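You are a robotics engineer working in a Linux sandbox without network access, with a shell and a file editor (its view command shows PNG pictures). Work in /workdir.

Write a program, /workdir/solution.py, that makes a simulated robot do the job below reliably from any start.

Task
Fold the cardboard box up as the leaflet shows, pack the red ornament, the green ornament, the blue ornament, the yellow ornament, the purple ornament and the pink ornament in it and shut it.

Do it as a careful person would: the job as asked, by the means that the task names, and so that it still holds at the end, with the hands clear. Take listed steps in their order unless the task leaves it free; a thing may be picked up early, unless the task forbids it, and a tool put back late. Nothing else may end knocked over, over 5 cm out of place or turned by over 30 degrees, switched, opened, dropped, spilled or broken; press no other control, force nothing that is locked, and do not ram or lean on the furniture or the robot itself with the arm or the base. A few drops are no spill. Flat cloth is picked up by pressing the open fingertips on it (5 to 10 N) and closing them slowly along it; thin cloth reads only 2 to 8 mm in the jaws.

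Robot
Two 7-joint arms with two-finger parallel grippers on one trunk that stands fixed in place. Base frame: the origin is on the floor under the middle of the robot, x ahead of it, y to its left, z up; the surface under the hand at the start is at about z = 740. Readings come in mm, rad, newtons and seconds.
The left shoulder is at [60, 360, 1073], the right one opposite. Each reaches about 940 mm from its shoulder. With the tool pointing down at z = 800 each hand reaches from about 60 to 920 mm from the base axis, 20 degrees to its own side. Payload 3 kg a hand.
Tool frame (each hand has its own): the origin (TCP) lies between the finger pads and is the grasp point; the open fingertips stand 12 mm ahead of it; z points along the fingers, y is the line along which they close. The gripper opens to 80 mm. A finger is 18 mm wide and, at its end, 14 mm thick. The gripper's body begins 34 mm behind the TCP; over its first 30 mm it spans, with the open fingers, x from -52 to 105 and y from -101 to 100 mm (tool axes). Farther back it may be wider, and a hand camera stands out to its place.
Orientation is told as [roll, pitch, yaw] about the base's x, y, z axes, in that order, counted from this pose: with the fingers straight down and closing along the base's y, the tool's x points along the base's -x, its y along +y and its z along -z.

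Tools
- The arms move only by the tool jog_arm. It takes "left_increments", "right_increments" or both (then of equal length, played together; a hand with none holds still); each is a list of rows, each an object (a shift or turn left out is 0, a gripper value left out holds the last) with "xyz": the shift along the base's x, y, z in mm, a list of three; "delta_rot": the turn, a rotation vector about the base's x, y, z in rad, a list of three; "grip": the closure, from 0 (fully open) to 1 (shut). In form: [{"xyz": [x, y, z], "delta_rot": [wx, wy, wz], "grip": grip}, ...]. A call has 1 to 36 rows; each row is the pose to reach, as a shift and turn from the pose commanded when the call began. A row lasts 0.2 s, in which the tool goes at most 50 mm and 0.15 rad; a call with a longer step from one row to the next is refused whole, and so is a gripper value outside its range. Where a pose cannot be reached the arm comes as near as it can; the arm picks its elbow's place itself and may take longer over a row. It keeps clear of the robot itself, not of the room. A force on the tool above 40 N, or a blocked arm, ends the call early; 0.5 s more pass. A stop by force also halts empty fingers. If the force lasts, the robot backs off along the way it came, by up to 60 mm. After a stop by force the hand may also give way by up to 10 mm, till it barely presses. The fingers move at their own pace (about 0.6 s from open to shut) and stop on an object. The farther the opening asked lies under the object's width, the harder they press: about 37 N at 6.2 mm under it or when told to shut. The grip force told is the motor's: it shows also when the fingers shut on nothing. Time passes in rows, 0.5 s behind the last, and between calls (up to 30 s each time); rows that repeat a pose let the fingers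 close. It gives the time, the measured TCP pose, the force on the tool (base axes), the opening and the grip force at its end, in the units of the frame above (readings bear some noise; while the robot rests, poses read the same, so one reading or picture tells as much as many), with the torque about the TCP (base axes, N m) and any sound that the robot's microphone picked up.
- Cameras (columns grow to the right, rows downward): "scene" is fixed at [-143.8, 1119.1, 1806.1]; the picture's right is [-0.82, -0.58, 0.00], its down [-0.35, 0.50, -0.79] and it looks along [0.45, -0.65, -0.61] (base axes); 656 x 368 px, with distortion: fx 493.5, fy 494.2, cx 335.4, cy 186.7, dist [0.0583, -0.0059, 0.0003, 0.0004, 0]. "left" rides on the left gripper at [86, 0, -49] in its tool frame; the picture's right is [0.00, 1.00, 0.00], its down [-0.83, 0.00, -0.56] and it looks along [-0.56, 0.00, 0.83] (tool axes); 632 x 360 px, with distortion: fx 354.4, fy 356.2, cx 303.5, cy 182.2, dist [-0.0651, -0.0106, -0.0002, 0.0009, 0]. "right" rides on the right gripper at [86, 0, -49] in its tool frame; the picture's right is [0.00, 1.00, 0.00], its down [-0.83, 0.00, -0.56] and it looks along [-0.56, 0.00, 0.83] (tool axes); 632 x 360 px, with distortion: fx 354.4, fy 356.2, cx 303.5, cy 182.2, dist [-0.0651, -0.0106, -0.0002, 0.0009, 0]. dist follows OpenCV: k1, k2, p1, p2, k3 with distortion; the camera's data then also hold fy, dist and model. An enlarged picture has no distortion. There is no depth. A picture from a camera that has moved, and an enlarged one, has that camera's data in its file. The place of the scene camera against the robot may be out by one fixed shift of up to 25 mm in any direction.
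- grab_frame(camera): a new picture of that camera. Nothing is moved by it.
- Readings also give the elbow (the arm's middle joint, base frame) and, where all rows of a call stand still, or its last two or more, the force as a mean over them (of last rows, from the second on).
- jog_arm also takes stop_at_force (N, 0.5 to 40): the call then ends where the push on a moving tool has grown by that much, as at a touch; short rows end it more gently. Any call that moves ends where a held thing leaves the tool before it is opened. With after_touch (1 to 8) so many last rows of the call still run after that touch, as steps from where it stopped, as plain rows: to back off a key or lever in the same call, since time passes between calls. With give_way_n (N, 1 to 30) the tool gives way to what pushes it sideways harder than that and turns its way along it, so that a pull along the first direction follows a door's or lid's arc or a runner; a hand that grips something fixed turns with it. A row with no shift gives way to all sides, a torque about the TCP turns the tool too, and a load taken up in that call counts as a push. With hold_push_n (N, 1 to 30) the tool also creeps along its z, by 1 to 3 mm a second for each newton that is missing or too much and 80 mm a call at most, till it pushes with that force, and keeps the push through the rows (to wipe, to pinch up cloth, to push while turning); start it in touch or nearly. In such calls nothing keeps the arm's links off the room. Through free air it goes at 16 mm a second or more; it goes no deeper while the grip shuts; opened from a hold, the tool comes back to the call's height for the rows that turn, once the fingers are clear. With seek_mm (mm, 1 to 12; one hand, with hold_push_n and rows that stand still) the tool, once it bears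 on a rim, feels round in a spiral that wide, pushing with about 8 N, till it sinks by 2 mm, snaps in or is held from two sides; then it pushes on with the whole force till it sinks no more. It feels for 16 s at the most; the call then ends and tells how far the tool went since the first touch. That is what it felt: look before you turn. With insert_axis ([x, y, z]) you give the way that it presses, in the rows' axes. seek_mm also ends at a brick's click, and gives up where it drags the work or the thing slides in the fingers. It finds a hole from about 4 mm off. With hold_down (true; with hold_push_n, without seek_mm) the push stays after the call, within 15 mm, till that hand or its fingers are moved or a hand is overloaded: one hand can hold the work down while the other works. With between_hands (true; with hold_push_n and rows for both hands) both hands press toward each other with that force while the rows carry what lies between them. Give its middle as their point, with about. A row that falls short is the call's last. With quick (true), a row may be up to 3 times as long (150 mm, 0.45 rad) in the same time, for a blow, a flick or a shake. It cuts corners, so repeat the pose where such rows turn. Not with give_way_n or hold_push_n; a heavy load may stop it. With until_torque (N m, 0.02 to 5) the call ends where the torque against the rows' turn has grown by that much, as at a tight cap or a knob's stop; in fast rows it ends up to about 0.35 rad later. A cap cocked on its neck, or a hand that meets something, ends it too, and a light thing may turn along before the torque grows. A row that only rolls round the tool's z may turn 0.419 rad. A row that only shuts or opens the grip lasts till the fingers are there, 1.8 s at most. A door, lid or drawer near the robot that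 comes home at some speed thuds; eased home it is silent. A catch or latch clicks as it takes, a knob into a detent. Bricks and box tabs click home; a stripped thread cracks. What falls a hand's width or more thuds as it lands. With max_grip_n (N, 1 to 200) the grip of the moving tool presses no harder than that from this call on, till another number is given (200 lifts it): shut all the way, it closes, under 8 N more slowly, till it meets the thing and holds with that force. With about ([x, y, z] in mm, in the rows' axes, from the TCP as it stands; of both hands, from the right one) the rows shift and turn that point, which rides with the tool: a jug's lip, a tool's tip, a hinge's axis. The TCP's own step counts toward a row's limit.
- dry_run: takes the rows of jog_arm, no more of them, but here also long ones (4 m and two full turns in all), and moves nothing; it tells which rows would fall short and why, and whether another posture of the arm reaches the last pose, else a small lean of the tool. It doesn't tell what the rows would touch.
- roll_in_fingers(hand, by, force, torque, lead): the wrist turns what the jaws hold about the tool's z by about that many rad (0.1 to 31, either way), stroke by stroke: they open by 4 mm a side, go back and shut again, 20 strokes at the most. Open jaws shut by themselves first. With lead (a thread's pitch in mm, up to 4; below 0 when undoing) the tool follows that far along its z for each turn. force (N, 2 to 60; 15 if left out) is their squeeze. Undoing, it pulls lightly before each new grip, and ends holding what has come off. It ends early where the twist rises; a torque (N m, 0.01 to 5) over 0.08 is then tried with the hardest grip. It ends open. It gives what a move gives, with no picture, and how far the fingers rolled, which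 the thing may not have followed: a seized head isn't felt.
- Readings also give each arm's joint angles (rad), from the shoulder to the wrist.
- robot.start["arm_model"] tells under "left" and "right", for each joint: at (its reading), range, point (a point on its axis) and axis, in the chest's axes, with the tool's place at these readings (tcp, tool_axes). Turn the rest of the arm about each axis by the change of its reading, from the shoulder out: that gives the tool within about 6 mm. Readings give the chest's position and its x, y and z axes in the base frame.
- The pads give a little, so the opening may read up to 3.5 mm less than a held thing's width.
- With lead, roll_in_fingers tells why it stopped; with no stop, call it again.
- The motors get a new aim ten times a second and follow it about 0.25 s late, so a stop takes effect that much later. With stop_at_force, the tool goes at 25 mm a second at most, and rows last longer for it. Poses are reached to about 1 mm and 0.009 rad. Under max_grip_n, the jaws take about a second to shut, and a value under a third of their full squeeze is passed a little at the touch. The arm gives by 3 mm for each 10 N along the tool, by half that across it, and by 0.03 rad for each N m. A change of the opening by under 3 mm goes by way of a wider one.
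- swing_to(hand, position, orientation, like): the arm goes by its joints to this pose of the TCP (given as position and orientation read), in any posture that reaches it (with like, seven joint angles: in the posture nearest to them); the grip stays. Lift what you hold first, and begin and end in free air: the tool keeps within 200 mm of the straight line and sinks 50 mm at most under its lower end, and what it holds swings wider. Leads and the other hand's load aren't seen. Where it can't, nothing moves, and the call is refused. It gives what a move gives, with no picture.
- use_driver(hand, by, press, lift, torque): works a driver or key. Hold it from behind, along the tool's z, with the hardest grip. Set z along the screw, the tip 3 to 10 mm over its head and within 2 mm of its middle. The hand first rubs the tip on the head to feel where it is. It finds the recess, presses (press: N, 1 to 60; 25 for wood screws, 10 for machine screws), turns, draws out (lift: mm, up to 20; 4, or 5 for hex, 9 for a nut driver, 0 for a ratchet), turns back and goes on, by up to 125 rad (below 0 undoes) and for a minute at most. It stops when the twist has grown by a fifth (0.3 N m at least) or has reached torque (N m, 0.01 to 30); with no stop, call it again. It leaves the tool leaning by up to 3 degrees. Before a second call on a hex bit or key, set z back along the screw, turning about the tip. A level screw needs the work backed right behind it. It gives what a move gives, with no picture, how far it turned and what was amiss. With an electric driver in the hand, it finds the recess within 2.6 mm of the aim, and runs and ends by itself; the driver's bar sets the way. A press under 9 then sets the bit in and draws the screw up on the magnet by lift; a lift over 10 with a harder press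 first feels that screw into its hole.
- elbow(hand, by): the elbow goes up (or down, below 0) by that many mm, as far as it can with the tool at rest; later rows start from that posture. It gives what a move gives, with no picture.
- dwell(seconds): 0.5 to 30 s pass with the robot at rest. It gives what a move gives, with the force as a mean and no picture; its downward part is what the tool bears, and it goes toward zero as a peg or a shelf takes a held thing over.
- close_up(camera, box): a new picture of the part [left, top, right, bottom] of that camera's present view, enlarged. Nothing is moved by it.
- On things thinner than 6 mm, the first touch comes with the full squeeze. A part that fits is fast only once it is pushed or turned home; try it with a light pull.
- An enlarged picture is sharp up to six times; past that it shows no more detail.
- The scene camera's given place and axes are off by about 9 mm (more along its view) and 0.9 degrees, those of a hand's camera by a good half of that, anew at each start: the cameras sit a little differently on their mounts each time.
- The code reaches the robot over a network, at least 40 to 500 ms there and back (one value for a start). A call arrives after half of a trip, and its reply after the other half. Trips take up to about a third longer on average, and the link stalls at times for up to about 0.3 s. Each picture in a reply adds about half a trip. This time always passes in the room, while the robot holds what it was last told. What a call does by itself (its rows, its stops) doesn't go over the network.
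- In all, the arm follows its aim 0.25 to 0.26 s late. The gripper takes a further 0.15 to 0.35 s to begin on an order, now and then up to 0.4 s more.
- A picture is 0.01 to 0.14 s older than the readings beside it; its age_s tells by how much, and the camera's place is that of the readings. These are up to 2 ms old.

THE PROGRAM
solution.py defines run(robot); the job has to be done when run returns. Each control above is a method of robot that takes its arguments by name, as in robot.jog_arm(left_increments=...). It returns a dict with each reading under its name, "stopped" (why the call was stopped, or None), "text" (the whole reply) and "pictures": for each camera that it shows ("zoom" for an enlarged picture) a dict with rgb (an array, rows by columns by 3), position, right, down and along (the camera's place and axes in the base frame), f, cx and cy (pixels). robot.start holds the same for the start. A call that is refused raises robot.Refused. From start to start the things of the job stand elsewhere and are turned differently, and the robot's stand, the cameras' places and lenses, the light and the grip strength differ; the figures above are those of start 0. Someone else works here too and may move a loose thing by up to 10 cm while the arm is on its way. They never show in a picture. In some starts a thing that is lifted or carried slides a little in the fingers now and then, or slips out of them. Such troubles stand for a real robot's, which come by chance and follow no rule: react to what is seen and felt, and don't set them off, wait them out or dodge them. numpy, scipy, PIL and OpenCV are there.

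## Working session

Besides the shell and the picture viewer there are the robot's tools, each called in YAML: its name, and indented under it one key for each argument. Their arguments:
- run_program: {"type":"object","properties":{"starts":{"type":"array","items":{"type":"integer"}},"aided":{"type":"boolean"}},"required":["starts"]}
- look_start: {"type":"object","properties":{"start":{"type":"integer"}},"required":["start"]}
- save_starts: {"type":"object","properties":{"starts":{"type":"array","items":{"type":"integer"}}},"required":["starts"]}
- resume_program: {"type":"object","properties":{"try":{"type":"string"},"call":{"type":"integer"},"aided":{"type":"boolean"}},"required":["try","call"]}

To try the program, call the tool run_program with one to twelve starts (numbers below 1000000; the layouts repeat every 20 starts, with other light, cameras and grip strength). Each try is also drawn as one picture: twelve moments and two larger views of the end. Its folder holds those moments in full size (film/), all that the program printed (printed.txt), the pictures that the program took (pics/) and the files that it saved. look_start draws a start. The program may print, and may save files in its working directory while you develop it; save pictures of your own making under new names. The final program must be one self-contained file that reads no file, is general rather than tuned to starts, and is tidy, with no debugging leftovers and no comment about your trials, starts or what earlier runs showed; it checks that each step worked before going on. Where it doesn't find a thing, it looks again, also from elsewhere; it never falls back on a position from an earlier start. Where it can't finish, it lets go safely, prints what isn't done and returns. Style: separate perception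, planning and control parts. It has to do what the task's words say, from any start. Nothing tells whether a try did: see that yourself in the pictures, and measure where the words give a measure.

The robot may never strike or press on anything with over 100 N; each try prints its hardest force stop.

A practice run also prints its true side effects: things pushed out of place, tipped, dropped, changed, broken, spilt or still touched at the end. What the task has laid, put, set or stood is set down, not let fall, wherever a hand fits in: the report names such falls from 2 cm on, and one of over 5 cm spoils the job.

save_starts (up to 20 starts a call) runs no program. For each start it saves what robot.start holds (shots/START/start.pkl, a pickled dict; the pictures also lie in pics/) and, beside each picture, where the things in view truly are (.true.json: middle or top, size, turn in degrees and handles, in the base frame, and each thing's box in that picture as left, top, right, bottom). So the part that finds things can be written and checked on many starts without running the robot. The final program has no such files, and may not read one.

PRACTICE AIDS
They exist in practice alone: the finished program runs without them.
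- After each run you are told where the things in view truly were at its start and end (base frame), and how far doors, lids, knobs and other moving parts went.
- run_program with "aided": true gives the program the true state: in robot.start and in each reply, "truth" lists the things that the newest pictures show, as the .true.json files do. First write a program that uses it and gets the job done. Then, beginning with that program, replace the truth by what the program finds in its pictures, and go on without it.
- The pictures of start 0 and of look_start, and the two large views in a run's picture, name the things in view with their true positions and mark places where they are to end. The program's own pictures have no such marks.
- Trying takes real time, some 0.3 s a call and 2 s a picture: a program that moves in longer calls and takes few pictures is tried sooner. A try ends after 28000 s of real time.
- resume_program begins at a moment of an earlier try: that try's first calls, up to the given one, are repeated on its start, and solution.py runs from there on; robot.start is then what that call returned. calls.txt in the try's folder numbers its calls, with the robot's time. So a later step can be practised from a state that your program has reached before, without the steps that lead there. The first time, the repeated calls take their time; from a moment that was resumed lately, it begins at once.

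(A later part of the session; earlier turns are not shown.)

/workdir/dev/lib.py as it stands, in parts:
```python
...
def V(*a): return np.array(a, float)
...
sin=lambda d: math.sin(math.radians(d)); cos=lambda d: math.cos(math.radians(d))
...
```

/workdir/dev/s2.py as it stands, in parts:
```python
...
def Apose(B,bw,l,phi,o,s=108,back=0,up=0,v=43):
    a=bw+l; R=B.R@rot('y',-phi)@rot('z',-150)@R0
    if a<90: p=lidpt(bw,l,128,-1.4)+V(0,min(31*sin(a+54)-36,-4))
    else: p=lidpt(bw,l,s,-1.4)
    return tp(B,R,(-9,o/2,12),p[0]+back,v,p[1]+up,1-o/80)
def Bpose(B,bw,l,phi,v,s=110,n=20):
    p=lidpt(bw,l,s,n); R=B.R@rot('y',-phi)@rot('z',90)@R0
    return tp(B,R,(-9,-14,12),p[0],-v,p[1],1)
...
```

```bash
cd /workdir && ls && wc -l dev/*.py && ls runs | tail -5 && ls runs/053_start0 runs/053_start0/film
```

```text
__pycache__
dev
m.png
mk
ortho.py
pics
runs
shots
solution.py
start0
051: body hit flap tip (must be <44 above fingertip). finger outer face probably tapers 14 -> 26 over 39 mm (packing pushed the walls)
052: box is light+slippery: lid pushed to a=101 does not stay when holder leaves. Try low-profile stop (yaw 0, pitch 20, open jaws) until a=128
   15 dev/e1.py
   29 dev/e10.py
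    6 dev/e11.py
    9 dev/e12.py
    8 dev/e13.py
   11 dev/e14.py
    9 dev/e15.py
    7 dev/e16.py
    9 dev/e17.py
    5 dev/e18.py
   23 dev/e2.py
   20 dev/e3.py
   17 dev/e4.py
   10 dev/e5.py
   19 dev/e6.py
    8 dev/e7.py
   29 dev/e8.py
   26 dev/e9.py
  136 dev/lib.py
   23 dev/p1.py
   69 dev/s2.py
   75 dev/st.py
  563 total
049_start0
050_start0
051_start0
052_start0
053_start0
runs/053_start0:
calls.txt
film
film.png
pics
printed.txt
solution.py

runs/053_start0/film:
00_326s.png
01_326s.png
02_326s.png
03_328s.png
04_328s.png
05_328s.png
06_328s.png
07_328s.png
08_328s.png
09_345s.png
10_345s.png
11_345s.png
```

```bash
cd /workdir && cat dev/lib.py dev/st.py dev/s2.py dev/e18.py
```

```text
import json, math, pickle
import numpy as np, cv2
from PIL import Image
from scipy.spatial.transform import Rotation as Rot, Slerp
np.set_printoptions(precision=1, suppress=True, linewidth=200)
R0 = np.diag([-1., 1., -1.])
HANDS = ('left', 'right')
def V(*a): return np.array(a, float)
def unit(v): v = np.asarray(v, float); return v / np.linalg.norm(v)
def rot(axis, deg):
    ax = {'x': V(1,0,0), 'y': V(0,1,0), 'z': V(0,0,1)}[axis] if isinstance(axis, str) else unit(axis)
    return Rot.from_rotvec(ax * math.radians(deg)).as_matrix()
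CAM_P = V(86, 0, -49)
CAM_R = np.array([[0,1,0],[-0.8268,0,-0.5625],[-0.5625,0,0.8268]]).T
def look_pose(eye, target, down):
    a = unit(np.array(target) - eye); r = unit(np.cross(down, a)); d = np.cross(a, r)
    R = np.stack([r, d, a], 1) @ CAM_R.T
    return np.array(eye) - R @ CAM_P, R
def slack(h,p,R):
    d=p-R[:,2]*207-V(60,360 if h=='left' else -360,1073); a=d@R[:,2]
    return 719-math.hypot(np.linalg.norm(d-a*R[:,2])-88,a)
class Bot:
    def __init__(s, robot):
        s.r = robot; s.last = robot.start; s.cmd = {}; s.grip = {}; s.truth = {}; s.n = 0
        s.note(robot.start)
        for h in HANDS:
            s.sync(h); s.grip[h] = float(np.clip(1 - s.last[h + '_opening'] / 80, 0, 1))
    def note(s, r):
        if 'left_position' in r: s.last = r
        for t in r.get('truth') or []: s.truth[t['name']] = t
        if r.get('truth'): s.fresh={t['name'] for t in r['truth']}
        return r
    def pose(s, h):
        return V(*s.last[h + '_position']), Rot.from_euler('xyz', s.last[h + '_orientation']).as_matrix() @ R0
    def force(s, h): return V(*s.last[h + '_wrist_force'])
    def sync(s, h): s.cmd[h] = s.pose(h)
    def play(s, paths, step=45., turn=0.14, hold=0, **kw):
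        """paths: hand -> list of (p, R, grip); equal lengths."""
        rows = {h: [] for h in paths}; prev = {h: (*s.cmd[h], s.grip[h]) for h in paths}
        for i in range(len(next(iter(paths.values())))):
            nxt = {}
            for h in paths:
                w = list(paths[h][i]) + [None] * 2
                nxt[h] = tuple(prev[h][k] if w[k] is None else w[k] for k in range(3))
            n = 1
            for h in paths:
                n = max(n, math.ceil(np.linalg.norm(nxt[h][0] - prev[h][0]) / step), math.ceil(Rot.from_matrix(nxt[h][1] @ prev[h][1].T).magnitude() / turn))
            for h in paths:
                rv = Rot.from_matrix(nxt[h][1] @ prev[h][1].T).as_rotvec()
                for k in range(1, n + 1):
                    rows[h].append((prev[h][0] + (nxt[h][0] - prev[h][0]) * k / n, Rot.from_rotvec(rv * k / n).as_matrix() @ prev[h][1], nxt[h][2]))
            prev = nxt
        for h in paths: rows[h] += [rows[h][-1]] * hold
        N = len(next(iter(rows.values())))
        sl = {h[0]: round(min(slack(h, p, Q) for p, Q, g in rows[h])) for h in rows}
        if min(sl.values()) < 25: print('slack', sl)
        for a in range(0, N, 36):
            args = {}
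            for h in paths:
                p0, Q0 = s.cmd[h]
                args[h + '_increments'] = [{'xyz': (p - p0).tolist(), 'delta_rot': Rot.from_matrix(Q @ Q0.T).as_rotvec().tolist(), 'grip': float(g)} for p, Q, g in rows[h][a:a + 36]]
            r = s.note(s.r.jog_arm(**args, **kw)); s.n += 1
            for h in paths:
                p, Q, g = rows[h][a:a + 36][-1]; s.cmd[h] = (p, Q); s.grip[h] = g
            txt = [l for l in r['text'].split('\n') if not l.startswith(('left_', 'right_', 'chest', 'clock', 'left joints', 'right joints', 'stops so far'))]
            if txt: print('  #', s.n, ' | '.join(txt).replace('the force on the tool changed by as much as was asked; the commanded pose now lies on the row\'s line, as far along as the tool got','touch')[:200])
            if 'out of reach' in r['text']: raise Abort('reach')
            if r['stopped']:
                for h in paths: s.sync(h)
                if 'held thing' in r['text']:
                    k=a+int(r['text'].split('stopped in row ')[1].split()[0])-1
                    return s.play({h:rows[h][k:] for h in paths},step,turn,0,**kw)
                if 'limit' in r['text'] or 'blocked' in r['text']: raise Abort(ang(s))
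                return r
        return r
    def go(s, h, p=None, R=None, g=None, **kw): return s.play({h: [(p, R, g)]}, **kw)
    def pic(s, cam, box=None):
        s.n += 1
        r = s.note(s.r.grab_frame(camera=cam) if box is None else s.r.close_up(camera=cam, box=[int(b) for b in box]))
        return r['pictures']['zoom' if box is not None else cam]
def proj(c, P):
    d = np.asarray(P) - c['position']; z = d @ c['along']; x = d @ c['right'] / z; y = d @ c['down'] / z
    if 'dist' in c:
        k1, k2, p1, p2, k3 = c['dist']; r2 = x*x + y*y; g = 1 + k1*r2 + k2*r2*r2
        x, y = x*g + 2*p1*x*y + p2*(r2 + 2*x*x), y*g + p1*(r2 + 2*y*y) + 2*p2*x*y
    return np.stack([x*c['f'] + c['cx'], y*c.get('fy', c['f']) + c['cy']], -1)
def sheet(ims, name, cols=3):
    h = max(i.shape[0] for i in ims); w = max(i.shape[1] for i in ims); n = -(-len(ims) // cols)
    o = np.zeros((h * n, w * min(cols, len(ims)), 3), np.uint8)
    for k, i in enumerate(ims): o[k // cols * h:k // cols * h + i.shape[0], k % cols * w:k % cols * w + i.shape[1]] = i
    Image.fromarray(o).save(name)
class Box:
    def __init__(s, b):
        t = b.truth['cardboard box']; s.o = V(t['centre'][0], t['centre'][1], 740); s.R = rot('z', t['yaw'] + 90)
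    def P(s, u, v, w): return s.o + s.R @ V(u, v, w)
    def loc(s, p): return (p - s.o) @ s.R
def ang(b):
    return ' '.join(''.join(w[0] for w in k.split()[2:]) + (':' if k in b.fresh else '?') + '%.0f' % t['now'] for k, t in sorted(b.truth.items()) if 'now' in t and abs(t['now']) > 0.6)
def rep(b, B, h, tag=''):
    t = b.truth['cardboard box']
    print(tag, h[0], B.loc(b.cmd[h][0]), 'e', (b.pose(h)[0] - b.cmd[h][0]) @ B.R, 'F', b.force(h) @ B.R, 'o', b.last[h + '_opening'], '|', ang(b), '|', B.loc(V(*t['centre'])).round().astype(int), int(t['yaw']), t.get('tilt') or '')
def rep2(b,B,tag=''):
    t = b.truth['cardboard box']
    s=' '.join(f"{h[0]}{B.loc(b.pose(h)[0])} F{b.force(h) @ B.R}" for h in HANDS)
    print(tag, s, '|', ang(b), '|', B.loc(V(*t['centre'])).round().astype(int), int(t['yaw']), t.get('tilt') or '')
sin=lambda d: math.sin(math.radians(d)); cos=lambda d: math.cos(math.radians(d))
def yawR(B,deg): return B.R@rot('z',deg)@R0
OUT={'left':-90,'right':90}; SG={'left':1,'right':-1}; OTHER={'left':'right','right':'left'}
def peek(b,B,ims,half=95):
    c=b.r.start['pictures'].get('scene') if not hasattr(b,'sc') else b.sc
    if c is None: c=b.pic('scene')
    b.sc=c
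    x,y=proj(c,B.P(20,0,50)); k=half*c['f']/np.linalg.norm(B.o-c['position'])*2.6
    ims.append(b.pic('scene',[max(x-k,0),max(y-k*.6,0),min(x+k,655),min(y+k*.6,367)])['rgb'])
def hold(b,B,h,u,v,R,g,N=28,z=15):
    R=B.R@rot('x',-SG[h]*8)@B.R.T@R; z+=1.3
    b.play({h:[(B.P(u,v,z+45),R,g),(B.P(u,v,z+20),),(B.P(u,v,z+10),),(B.P(u,v,z+6),)]})
    b.go(h,B.P(u,v,z-4),stop_at_force=4,step=3)
    b.go(h,hold=4,hold_push_n=N,hold_down=True,insert_axis=[0,0,-1])
def unhold(b,h,up=50):
    b.go(h,b.cmd[h][0]+V(0,0,up+12)); b.sync(h)
def reB(b,B):
    t=b.truth['cardboard box']; B.o=V(t['centre'][0],t['centre'][1],740); B.R=rot('z',t['yaw']+90)
def tp(B,R,pt,u,v,w,g=None): return (B.P(u,v,w)-R@V(*pt),R,g)
def resume(b,**kw):
    """after a resume: round the measured tool poses' grips"""
    for h in HANDS:
        if b.grip[h]>.97: b.grip[h]=1.
        if b.grip[h]<.03: b.grip[h]=0.
class Abort(Exception): pass
def A(b,name): return b.truth['cardboard box '+name]['now']
def need(ok,msg):
    if not ok: raise Abort(msg)
def run(robot):
    try: main(robot)
    except Abort as e: print('ABORT',e)
def sides(b,B,top=150):
    def both(pts,**kw):
        return b.play({h:[tp(B,B.R@rot('x',SG[h]*t)@rot('z',OUT[h])@R0,(-9,0,12),0,SG[h]*v,w,.4) for v,w,t in pts] for h in HANDS},**kw)
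    both([(130,120,8),(130,30,8),(130,12,8)]); both([(130,-.3,8)],step=4,hold=1)
    both([(118,0,8)],step=3,hold=1)
    arc=lambda a,r: (86.5+r*cos(a),(r+(38.5-r)*max(0,1-a/40))*sin(a),8*max(0,1-a/60))
    both([arc(a,31.5) for a in (4,8,12)],hold=1)
    both([arc(a,32.5) for a in (16,20,25)],hold=1)
    both([arc(a,34.5) for a in range(30,71,5)],hold=1)
    both([(102,46,0),(128,46,0),(128,8,0)],step=14,hold=1)
    def at(a):
        if a<90: return (86.5+38.5*cos(a)+1.4*sin(a),max(1,1.4+38.5*sin(a)-11),0)
        return (86.5+28*cos(a)+1.4*sin(a),1.4+28*sin(a)-1.4*cos(a),0)
    both([at(a) for a in np.linspace(30,top,16)],hold=20); rep2(b,B,'over')
    both([at(a) for a in np.linspace(125,65,5)]+[(106,70,0)]); rep2(b,B,'back')
def ear(b,B,h,e,top=160,dbg=False):
    s=SG[h]
    def at(a,w=13,t=10):
        d=V(e*cos(a),-s*sin(a),0); n=V(e*sin(a),s*cos(a),0)
        r,k=(np.interp(a,[0,30,55,90],[32,36,42,38.6]),1) if a<=90 else (np.interp(a,[90,110,160],[20.6,19.5,28]),-1)
        p=V(e*66,s*88,w)+r*d+n*1.4 if a>=0 else V(e*96,s*(89.4-47*sin(a)),w)
        m=V(e*max(sin(a),0),s*max(cos(a),0),0); R=B.R@Rot.from_rotvec(np.cross(V(0,0,1),m)*math.radians(t)).as_matrix()@rot('z',OUT[h])@R0
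        return tp(B,R,(-9*k,-e*s*14,12),*p,1)
    a0=-45 if e<0 else -45; b.play({h:[at(a0,70),at(a0,30),at(a0,18),at(a0)]})
    if dbg:
        for a in (0,30,60,80,100,120): b.play({h:[at(a)]},step=6,hold=1); rep2(b,B,a)
    b.play({h:[at(a) for a in ([-30,-15]+list(np.linspace(0,top,15)))]},hold=22); rep2(b,B,'ear')
    b.play({h:[at(a) for a in np.linspace(top-15,min(top/2-5,80),4)]+[at(min(top/2-5,80),60)]}); rep2(b,B,'rel')

def pinch_side(b,B,h,u=45,tilt=25):
    s=SG[h]; R=B.R@rot('y',tilt)@R0
    b.play({h:[(B.P(u,s*92,120),R,.5),(B.P(u,s*92,60),)]})
    b.play({h:[(B.P(u,s*88,27),),(B.P(u,s*86.5,26.5),)]},step=15,hold=1); b.go(h,g=1,hold=2)
def unpinch(b,B,h,u=45):
    s=SG[h]; b.go(h,g=.5,hold=2); b.play({h:[(B.P(u+20,s*90,90),),(B.P(u+20,s*200,180),)]})
def Wp(B,u,w,t,o,out=0,v=12):
    return tp(B,B.R@rot('y',-t)@rot('z',-90)@R0,(0,o/2+out,12),u,v,w,1-o/80)
def wgo(b,B,pts,tag,**kw):
    r=b.play({'left':pts},**kw); p,R=b.pose('left'); t=b.truth['cardboard box']; o=b.last['left_opening']
    if tag: print(tag,B.loc(p+R@V(0,o/2,12))[[0,2]],o,(b.force('left')@B.R)[[0,2]],ang(b),B.loc(V(*t['centre'])).round()[0])
    return b.force('left')@B.R
def K(fw,psi,r):
    wt=min(max(psi-11,psi/2),85); d=lambda a:V(-cos(a),sin(a))
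    return V(-69,1.4)+39*d(fw)+6*d(fw+wt)+r*d(fw+psi)+1.4*d(fw+psi-90)
def front_up(b,B):
    W=lambda u,w,t: Wp(B,u,w,t,44,14); go=lambda *a,**k: wgo(b,B,*a,**k)
    go([W(-157,110,-3),W(-157,30,-3),W(-157,18,-3),W(-157,8,-3)],''); go([W(-157,-1,-3)],'',step=4,hold=1)
    go([W(-147.5,-.8,-3)],'',step=3,hold=1)
    r=78.5
    for a0,a1 in ((0,8),(8,18),(18,30),(30,43),(43,56)):
        F=go([W(-69-r*cos(a),r*sin(a),-3) for a in np.linspace(a0,a1,4)[1:]],a1,hold=2)
        Fr=-F[0]*cos(a1)+F[2]*sin(a1); r+=np.clip((Fr-4.8)*.45,-2,2)
    go([W(-135,72,0),W(-170,72,0),W(-165,35,2),W(-165,20,2),W(-165,12,2)],'')
    go([W(-69-78*cos(a),78*sin(a),a*.5) for a in range(8,61,6)]+[W(*K(*k),30) for k in ((65,10,32),(75,10,32),(84,10,32))],'up',hold=1)
def roll(b,B):
    W=lambda *a: Wp(B,*a); go=lambda *a,**k: wgo(b,B,*a,**k)
    go([W(*K(*k),30,44,14) for k in ((90,18,32),(91,30,32))],'30',hold=1)
    go([W(*K(*k),30,44,14) for k in ((91,45,34),(91,58,38))],'58',hold=1)
    go([W(*K(91,64,29),30,44),W(*K(91,68,30),30,44)],'68',hold=1)
    go([W(*K(88,a,30),30,44) for a in (76,84,92)],'92',hold=1)
    go([W(*K(88,a,30),30,44) for a in (98,104)],'104',hold=1)
    go([W(*K(88,a,30),t,44) for a,t in ((113,27),(122,23))],'122',hold=1)
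    need(A(b,'wall top')>45,'wt')
    unhold(b,'right'); b.go('right',B.P(90,-200,150))
    go([W(-41,24,12,38),W(-45,19,0,30)],'138',hold=1)
    go([W(-50,13,-8,27)],'148',hold=1,step=4)
    go([W(-62,12,-8,0)],'shut',hold=3,step=4)
    go([W(-66,12,-3,0),W(-66,12,0,0)],'up',hold=2)
    go([W(-66,12,0,0)],'light',hold=3,max_grip_n=6)
    go([W(-66,7,0,0)],'press',hold=3,step=2)
    go([W(-46,11,0,40)],'open',hold=1,max_grip_n=200)
def erect(b,B,h,u=-45):
    s=SG[h]; R=yawR(B,OUT[h]); at=lambda v,w: tp(B,R,(-9,0,12),u,s*v,w,1)
    b.play({h:[at(104,60),at(104,22),at(96,22),at(90,22),at(86.5,22)]},hold=6); rep2(b,B,'erect')
    b.play({h:[at(100,22),at(100,70)]}); rep2(b,B,'free')
def pinch_front(b,B,h,v=58):
    s=SG[h]; R=yawR(B,OUT[h])
    b.play({h:[(B.P(-66,s*v,110),R,.5),(B.P(-66,s*v,50),)]}); b.go(h,B.P(-66,s*v,27),step=12,hold=1); b.go(h,g=1,hold=1)
def unpinch_front(b,B,h,v=58):
    s=SG[h]; b.go(h,g=.5,hold=1); b.go(h,B.P(-66,s*v,100))
def back_up(b,B):
    def Q(th): return rot('y',-th)
    def pt(th,p): return B.P(*(V(-70,0,0)+Q(th)@(V(*p)-V(-70,0,0))))
    def holder(th): return (pt(th,(-66,58,27)),B.R@Q(th)@rot('z',-90)@R0,1)
    def lifter(th,a,lid,t=25,dv=0,dw=0):
        p=V(69,1.4)+39*V(cos(a),sin(a))+90*V(cos(a+lid),sin(a+lid))+1.4*V(sin(a+lid),-cos(a+lid))
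        R=B.R@rot('x',t)@rot('z',90)@R0
        return (pt(th,(p[0],-113+dv,p[1]))+V(0,0,dw)-R@V(-9,14,-12),R,1)
    b.play({'left':[holder(0),holder(16)],'right':[lifter(16,0,0,dv=-35,dw=30),lifter(16,0,0,dv=-35,dw=-14)]},hold=1); rep2(b,B,'tipped')
    b.play({'right':[lifter(16,0,0,dw=-14),lifter(16,0,0)]},step=12,hold=1); rep2(b,B,'under')
    b.play({'left':[holder(th) for th in np.linspace(14,0,6)],'right':[lifter(th,a,min(a*.6,9)) for th,a in zip(np.linspace(14,0,6),np.linspace(5,35,6))]},hold=1); rep2(b,B,'35')
    b.play({'right':[lifter(0,a,9,t=np.interp(a,[35,60],[25,35])) for a in np.linspace(42,70,5)]},hold=1); rep2(b,B,'70')
    b.play({'right':[lifter(0,a,9,t=35) for a in (77,84,90)]+[lifter(0,91,14,t=35)]},hold=20); rep2(b,B,'hold')
    b.play({'right':[lifter(0,a,l,t=35) for a,l in ((80,8),(70,5),(60,2),(50,0),(42,0))]+[lifter(0,42,0,t=25,dv=-40)]},hold=1); rep2(b,B,'rel')
def lidpt(bw,l,s,n=0):
    a=bw+l; return V(69,1.4)+39*V(cos(bw),sin(bw))+s*V(cos(a),sin(a))+n*V(-sin(a),cos(a))
def wing(b,B,h,top=100,tau=35):
    sg=SG[h]
    def at(bw,l,th,g,r=22,n0=0,pitch=None):
        a=bw+l if pitch is None else pitch; d=V(cos(a),0,sin(a)); n=V(-sin(a),0,cos(a)); e=V(0,sg,0)*cos(th)+n*sin(th)
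        p=lidpt(bw,l,98,n0); z=-d*cos(tau)-e*sin(tau); x=e*cos(tau)-d*sin(tau)
        return (B.P(*(V(p[0],sg*82,p[1])+r*e)),B.R@np.stack([x,np.cross(z,x),z],1),g)
    b.play({h:[at(45,4,0,0,75,15,65),at(45,4,0,0,22,15,65),at(65,5,0,0,22,30)]},hold=1); rep2(b,B,'astride')
    b.play({h:[at(65,5,0,.4,22,20),at(65,5,0,.75,22,6),at(65,5,0,1)]},hold=3); rep2(b,B,'grip'); print(b.last[h+'_opening'])
    b.play({h:[at(65,5,t,1) for t in np.linspace(7,top,14)]},hold=3); rep2(b,B,'top')
    b.play({h:[at(bw,5,t,1) for bw,t in zip(np.linspace(62,46,6),np.linspace(top-8,top*.52,6))]+[at(46,5,top*.52,.75)]*3+[at(46,5,top*.52,.75,70)]}); rep2(b,B,'free')
def flap(b,B,h,top=105,v=45):
    def at(bw,f,g,r=19,off=0,dv=0):
        a=bw+5; d=V(cos(a+f),sin(a+f)); p=lidpt(bw,5,128)+r*d+off*V(-d[1],d[0])
        return (B.P(p[0],SG[h]*(v+dv),p[1]),B.R@rot('y',90-a-f)@rot('z',OUT[h])@R0,g)
    b.play({h:[at(45,15,0,75,15,30),at(45,15,0,19,15),at(55,7,0,19,25),at(62,0,0,19,30)]},hold=1); rep2(b,B,'astride')
    b.play({h:[at(62,0,.4,19,20),at(62,0,.75,19,6),at(62,0,1)]},hold=3); rep2(b,B,'grip'); print(b.last[h+'_opening'])
    b.play({h:[at(np.interp(f,[0,40,top],[62,60,40]),f,1) for f in np.linspace(7,top,15)]},hold=3); rep2(b,B,'top')
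    b.play({h:[at(44,f,1) for f in np.linspace(top-8,top*.52,6)]+[at(44,top*.52,.75)]*3+[at(44,top*.52,.75,70)]}); rep2(b,B,'free')
SLOTS=[(26,0,0),(-25,0,0),(25,49,45),(25,-49,-45),(-25,49,45),(-25,-49,-45)]
def pack(b,B):
    orn=sorted([t for k,t in b.truth.items() if k.endswith('ornament')],key=lambda t:(-t['centre'][1],t['centre'][0]))
    h='right'
    for t,(u,v,yaw) in zip(orn,SLOTS):
        c=V(*t['centre']); R=rot('z',yaw)@R0; top=V(c[0],c[1],850); p=V(c[0],c[1],746+3+12)
        b.play({h:[(top,R,.25),(p+V(0,0,25),),(p+V(0,0,6),),(p,)]},hold=1); b.go(h,g=1,hold=1,max_grip_n=15); o=b.last['right_opening']
        Rb=B.R@R; b.play({h:[(top,),(B.P(u,v,95),Rb),(B.P(u,v,50),),(B.P(u,v,38),)]},hold=3); F0=b.force(h)
        r=b.go(h,B.P(u,v,15),step=5,stop_at_force=3); z=B.loc(b.pose(h)[0])[2]
        b.go(h,b.cmd[h][0],g=1-47/80,hold=1); b.play({h:[(B.P(u,v,45),),(B.P(u,v,100),)]})
        print(t['name'],o,F0,z)
def Apose(B,bw,l,phi,o,s=108,back=0,up=0,v=43):
    a=bw+l; R=B.R@rot('y',-phi)@rot('z',-150)@R0
    if a<90: p=lidpt(bw,l,128,-1.4)+V(0,min(31*sin(a+54)-36,-4))
    else: p=lidpt(bw,l,s,-1.4)
    return tp(B,R,(-9,o/2,12),p[0]+back,v,p[1]+up,1-o/80)
def Bpose(B,bw,l,phi,v,s=110,n=20):
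    p=lidpt(bw,l,s,n); R=B.R@rot('y',-phi)@rot('z',90)@R0
    return tp(B,R,(-9,-14,12),p[0],-v,p[1],1)
def stop_front(B,du=0,w=25): return tp(B,B.R@rot('y',-20)@R0,(-9,0,12),-70.4-du,0,w,0)
def carry(b,B,bw0=41):
    b.play({'right':[stop_front(B,15,w) for w in (110,55,30)]+[stop_front(B,1)],'left':[Apose(B,bw0,0,0,80,back=15,up=u) for u in (70,30,10,0)]},hold=1)
    b.play({'left':[Apose(B,bw,l,0,80) for bw,l in zip(np.linspace(bw0,82,7),np.linspace(0,7,7))]+[Apose(B,88,8,0,80,110),Apose(B,90,13,0,80,109)]},hold=1); rep2(b,B,'103'); need(A(b,'lid flap')>40,'flap')
    b.play({'left':[Apose(B,90,l,phi,80,s) for l,phi,s in ((19,5,108),(25,10,107),(31,15,106),(37,20,105))]},hold=1); rep2(b,B,'127')
    b.play({'right':[stop_front(B,15)]},hold=2); rep2(b,B,'let go')
    b.play({'right':[stop_front(B,50,70),(B.P(-130,-90,130),yawR(B,45),1),(B.P(-70,-140,140),yawR(B,90),1),Bpose(B,90,37,20,112)]},hold=1); rep2(b,B,'beside')
    b.play({'left':[Apose(B,90,37,20+k*2,o,105) for k,o in enumerate((80,70,62,55,49,43))],'right':[Bpose(B,90,37,20+k*2,v) for k,v in enumerate((112,103,96,90,85,80))]},hold=2); rep2(b,B,'squeeze'); need(A(b,'left lid wing')>80,'lw')
    for L in (((42,30),(47,30)),((54,30),(60,28)),((65,24),(70,20),(73,16))):
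        b.play({'left':[Apose(B,90,l,phi,43,106) for l,phi in L],'right':[Bpose(B,90,l,phi,80) for l,phi in L]},hold=1); rep2(b,B,90+L[-1][0])
    b.play({'left':[Apose(B,90,73,16,60,106),Apose(B,90,73,16,60,106),Apose(B,90,73,16,60,106,up=40)],'right':[Bpose(B,90,73,16,90),Bpose(B,90,73,16,100),Bpose(B,90,73,16,110)]},step=10,hold=1); rep2(b,B,'free')
def main(robot):
    b=Bot(robot); b.pic('scene'); b.pic('right'); B=Box(b); resume(b); ims=[]
    b.go('right',B.P(-90,0,180),yawR(B,0),0)
    carry(b,B); peek(b,B,ims)
    b.play({h:[(B.P(-40,SG[h]*190,200),yawR(B,OUT[h]),1)] for h in HANDS}); peek(b,B,ims); sheet(ims,'s.png'); rep2(b,B)
```

View /workdir/runs/053_start0/film.png

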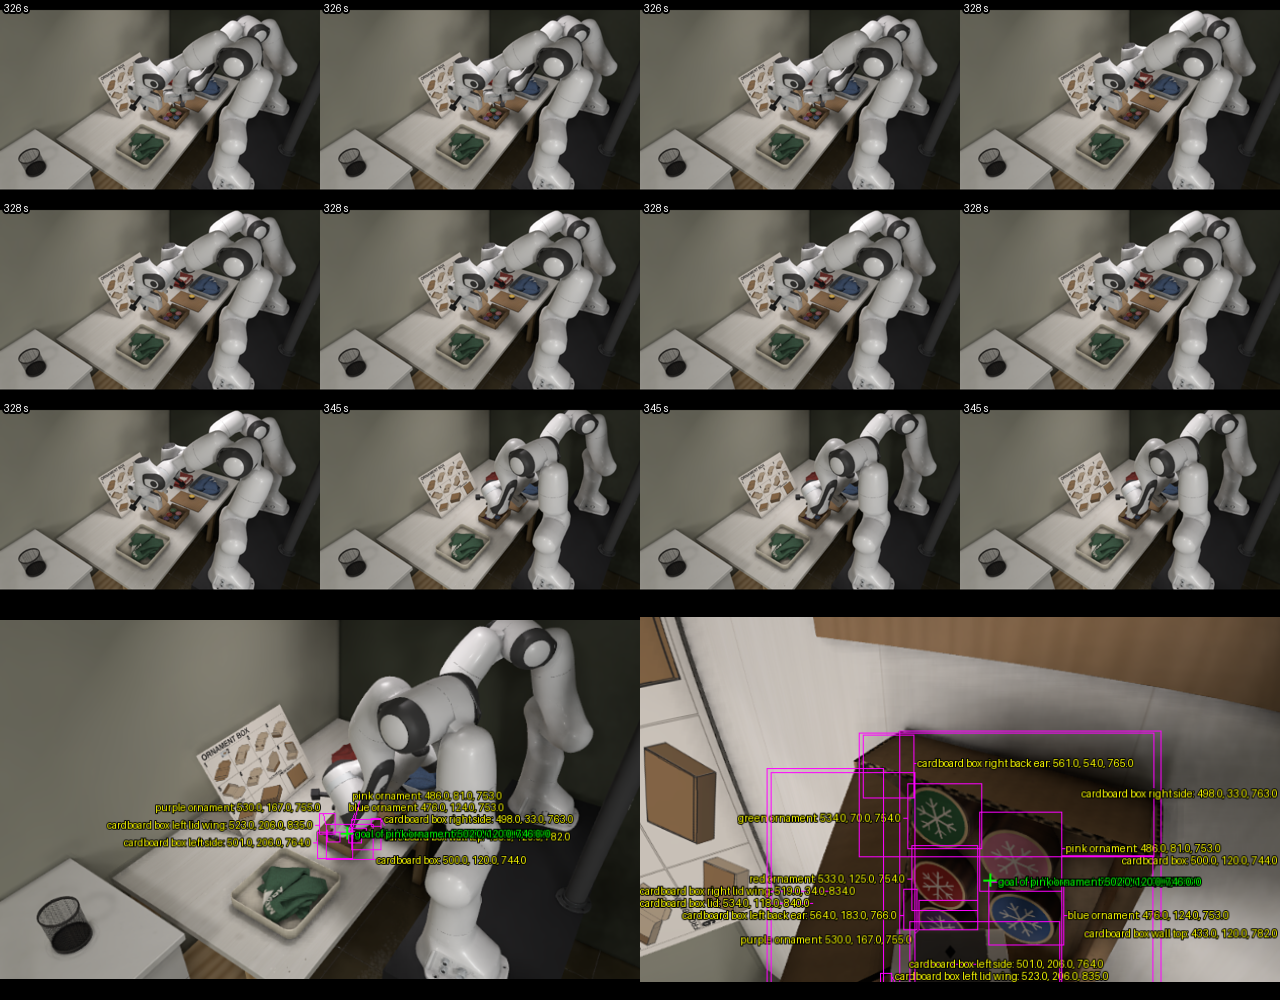

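```bash
cd /workdir && cat runs/053_start0/printed.txt; tail -12 runs/053_start0/calls.txt | cut -c1-200; ls start0 start0/pics; nproc
```

```text
103 l[ 33.1  82.8 159.9] F[ 0.9 -0.5  0.2] r[-85.7  -0.2  32.4] F[ 0.2 -0.3  0.5] | bw?41 fw:89 iw:96 lbe?96 llw:51 ls:90 l:11 lf:54 rbe?99 rlw?51 rs:90 wt:82 | [-2  0  1] -89 
127 l[ -8.4  82.  133.5] F[ 0.6 -0.6  1.5] r[-85.8  -0.2  32.5] F[-0.3  0.5 -0.4] | bw?41 fw:89 iw:96 lbe?96 llw:51 ls:90 l:34 lf:53 rbe?99 rlw?51 rs:90 wt:82 | [-2  0  1] -88 
let go l[ -8.5  82.1 133.1] F[ 0.4 -0.6  1.3] r[-98.8   0.4  32.8] F[-0.  -0.2  0.3] | bw?41 fw:89 iw:96 lbe?96 llw:51 ls:90 l:34 lf:53 rbe?99 rlw?51 rs:90 wt:82 | [-2  0  1] -88 
beside l[ -8.4  82.1 133.1] F[ 1.  -0.2  1.4] r[ -31.7 -120.8  122.7] F[-0.6 -0.8 -0.1] | bw?41 fw?89 iw?96 lbe:98 llw:51 ls:90 l:30 lf:53 rbe?99 rlw:50 rs:90 wt:82 | [-8  0  1] -86 
squeeze l[  2.1  69.8 135.3] F[9.3 3.4 3.4] r[-36.  -89.1 117.1] F[-9.7 -3.2 -3.6] | bw?41 fw?89 iw?96 lbe:96 llw:70 ls:90 l:29 lf:53 rbe?99 rlw:78 rs:90 wt:82 | [-5 -5  4] -91 2
ABORT lw
180 322.8 s jog_arm
181 324.0 s jog_arm
182 328.2 s jog_arm
183 328.3 s grab_frame
184 328.4 s grab_frame
185 329.7 s jog_arm
186 332.9 s jog_arm
187 335.5 s jog_arm
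188 337.5 s jog_arm
189 338.6 s jog_arm
190 343.1 s jog_arm
191 345.3 s jog_arm
start0:
pics

start0/pics:
000_left.json
000_left.png
000_right.json
000_right.png
000_scene.json
000_scene.png
2
```

```bash
cd /workdir && cat > dev/geo.py <<'EOF'
"""offline clearance checker (dev only)"""
import sys, os
exec(open('/workdir/dev/lib.py').read())
def hand_boxes(o):
    bx={}
    for n,s in (('f+',1),('f-',-1)):
        for k,(z0,z1,t) in enumerate(((4,12,15),(-4,4,17.5),(-12,-4,20),(-20,-12,23),(-34,-20,26))):
            y=sorted((s*o/2,s*(o/2+t))); bx[n+str(k)]=((-9,y[0],z0),(9,y[1],z1))
    bx['body0']=((-20,-101,-45),(20,101,-34)); bx['body1']=((-31,-101,-110),(31,101,-45))
    bx['block']=((-52,-20,-88),(0,20,-45)); bx['cam']=((0,-25,-85),(105,25,-34)); bx['wrist']=((-50,-50,-260),(50,50,-110))
    return {k:(V(*a),V(*b)) for k,(a,b) in bx.items()}
def sdf(P,lo,hi):
    q=np.abs(P-(lo+hi)/2)-(hi-lo)/2
    return np.linalg.norm(np.maximum(q,0),axis=1)+np.minimum(q.max(1),0)
def surf(lo,hi,st=7):
    g=[np.linspace(a,b,max(2,int((b-a)/st)+2)) for a,b in zip(lo,hi)]
    P=np.stack(np.meshgrid(*g,indexing='ij'),-1).reshape(-1,3)
    return P[np.abs(sdf(P,lo,hi))<1e-6]
def hand_pts(w):
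    p,R,g=w; return {k:p+surf(*b)@R.T for k,b in hand_boxes(80*(1-g)).items()}
def clear(w,parts,skip=()):
    """min distance of hand pose w=(p,R,g) to dict of point sets -> sorted list"""
    p,R,g=w; out={}
    for n,P in parts.items():
        Q=(P-p)@R
        for k,b in hand_boxes(80*(1-g)).items():
            kk=k[:2] if k[0]=='f' else k.rstrip('01')
            if (kk,n) in skip: continue
            out[kk,n]=min(out.get((kk,n),1e9),sdf(Q,*b).min())
    return sorted((round(float(d),1),)+k for k,d in out.items())
def hh(w1,w2):
    c=clear(w1,hand_pts(w2)); return c[0]
def plate(o,a,b,la,lb,keep=None,st=2.):
    A,Bb=np.meshgrid(np.linspace(*la,int(abs(la[1]-la[0])/st)+2),np.linspace(*lb,int(abs(lb[1]-lb[0])/st)+2))
    A,Bb=A.ravel(),Bb.ravel()
    if keep is not None: m=keep(A,Bb); A,Bb=A[m],Bb[m]
    P=V(*o)+A[:,None]*a+Bb[:,None]*b; n=np.cross(a,b)*1.4
    return np.concatenate([P+n,P-n])
def box_parts(bw=90,l=0,wl=51,wr=51,f=54):
    U,Y,W=np.eye(3); d=lambda a:V(cos(a),0,sin(a)); a=bw+l; H=V(69,0,1.4)+39*d(bw); n=d(a+90)
    ps={'front':np.concatenate([plate((u,0,0),Y,W,(-87,87),(0,41.8)) for u in (-69,-63)]),
        'sideL':plate((0,86.5,0),U,W,(-66,66),(0,39.9)),'sideR':plate((0,-86.5,0),U,W,(-66,66),(0,39.9)),
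        'ears':np.concatenate([plate((66,s*86.5,0),-s*Y,W,(0,47),(4,37.9)) for s in (1,-1)]),
        'back':plate((69,0,1.4),d(bw),Y,(0,39),(-86.5,86.5)),'lid':plate(H,d(a),Y,(0,128),(-82,82)),
        'flap':plate(H+128*d(a),d(a+f),Y,(0,31),(-78,78))}
    for k,s,t in (('wingL',1,wl),('wingR',-1,wr)):
        ps[k]=plate(H+s*82*Y,d(a),s*Y*cos(t)+n*sin(t),(6,120),(0,31),lambda S,D:(S>39)|(((S-39)/33)**2+(D/31)**2<1))
    return ps
class B0:
    o=V(0,0,0); R=np.eye(3)
    def P(s,u,v,w): return V(u,v,w)
    def loc(s,p): return p
B=B0()
EOF
cat > /tmp/t1.py <<'EOF'
exec(open('/workdir/dev/geo.py').read()); exec(open('/workdir/dev/s2.py').read())
for k,(o,v) in enumerate(zip((80,70,62,55,49,43),(112,103,96,90,85,80))):
    L=Apose(B,90,37,20+2*k,o,105); R=Bpose(B,90,37,20+2*k,v); ps=box_parts(90,37,51+8*k,51+8*k)
    print(k,hh(L,R),clear(L,ps)[:3],clear(R,ps)[:3])
EOF
python3 /tmp/t1.py; cat ortho.py; ls pics runs/0*/ -d | head -5; ls shots/0 shots/0/pics
```

```text
0 (50.2, 'body', 'wrist') [(0.6, 'f+', 'lid'), (7.6, 'f+', 'flap'), (13.5, 'body', 'flap')] [(9.4, 'f-', 'wingR'), (12.3, 'f+', 'wingR'), (22.5, 'block', 'flap')]
1 (36.8, 'body', 'wrist') [(0.6, 'f+', 'lid'), (6.3, 'f-', 'wingL'), (6.8, 'f+', 'flap')] [(3.8, 'f-', 'wingR'), (6.9, 'f+', 'wingR'), (17.8, 'body', 'flap')]
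2 (26.4, 'body', 'wrist') [(0.5, 'f+', 'lid'), (1.3, 'f-', 'wingL'), (6.0, 'f+', 'flap')] [(0.6, 'f-', 'wingR'), (4.0, 'f+', 'wingR'), (12.7, 'body', 'flap')]
3 (17.7, 'body', 'wrist') [(0.4, 'f-', 'wingL'), (0.5, 'f+', 'lid'), (5.2, 'f+', 'flap')] [(-1.4, 'f-', 'wingR'), (2.4, 'f+', 'wingR'), (10.2, 'body', 'flap')]
4 (11.1, 'body', 'wrist') [(-0.3, 'f-', 'wingL'), (0.4, 'f+', 'lid'), (4.4, 'f+', 'flap')] [(-2.2, 'f-', 'wingR'), (1.7, 'f+', 'wingR'), (7.0, 'f-', 'flap')]
5 (7.1, 'body', 'wrist') [(-2.0, 'f-', 'wingL'), (0.4, 'f+', 'lid'), (2.3, 'f-', 'flap')] [(-3.0, 'f-', 'wingR'), (1.8, 'f+', 'wingR'), (2.0, 'f-', 'flap')]
import numpy as np, json, cv2, glob
from PIL import Image
def load(f):
    c=json.load(open(f.replace('.png','.json'))); c['rgb']=np.array(Image.open(f).convert('RGB')); return c
def proj(c,P):
    d=P-np.array(c['position']); z=d@np.array(c['along']); x=d@np.array(c['right'])/z; y=d@np.array(c['down'])/z
    if 'dist' in c:
        k1,k2,p1,p2,k3=c['dist']; r2=x*x+y*y; g=1+k1*r2+k2*r2*r2
        x,y=x*g+2*p1*x*y+p2*(r2+2*x*x), y*g+p1*(r2+2*y*y)+2*p2*x*y
    return np.stack([x*c['f']+c['cx'],y*c.get('fy',c['f'])+c['cy']],-1)
pics
runs/002_start2/
runs/003_start2/
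runs/004_start0/
runs/005_start0/
shots/0:
pics
start.pkl

shots/0/pics:
000_left.json
000_left.png
000_left.true.json
000_right.json
000_right.png
000_right.true.json
000_scene.json
000_scene.png
000_scene.true.json
```

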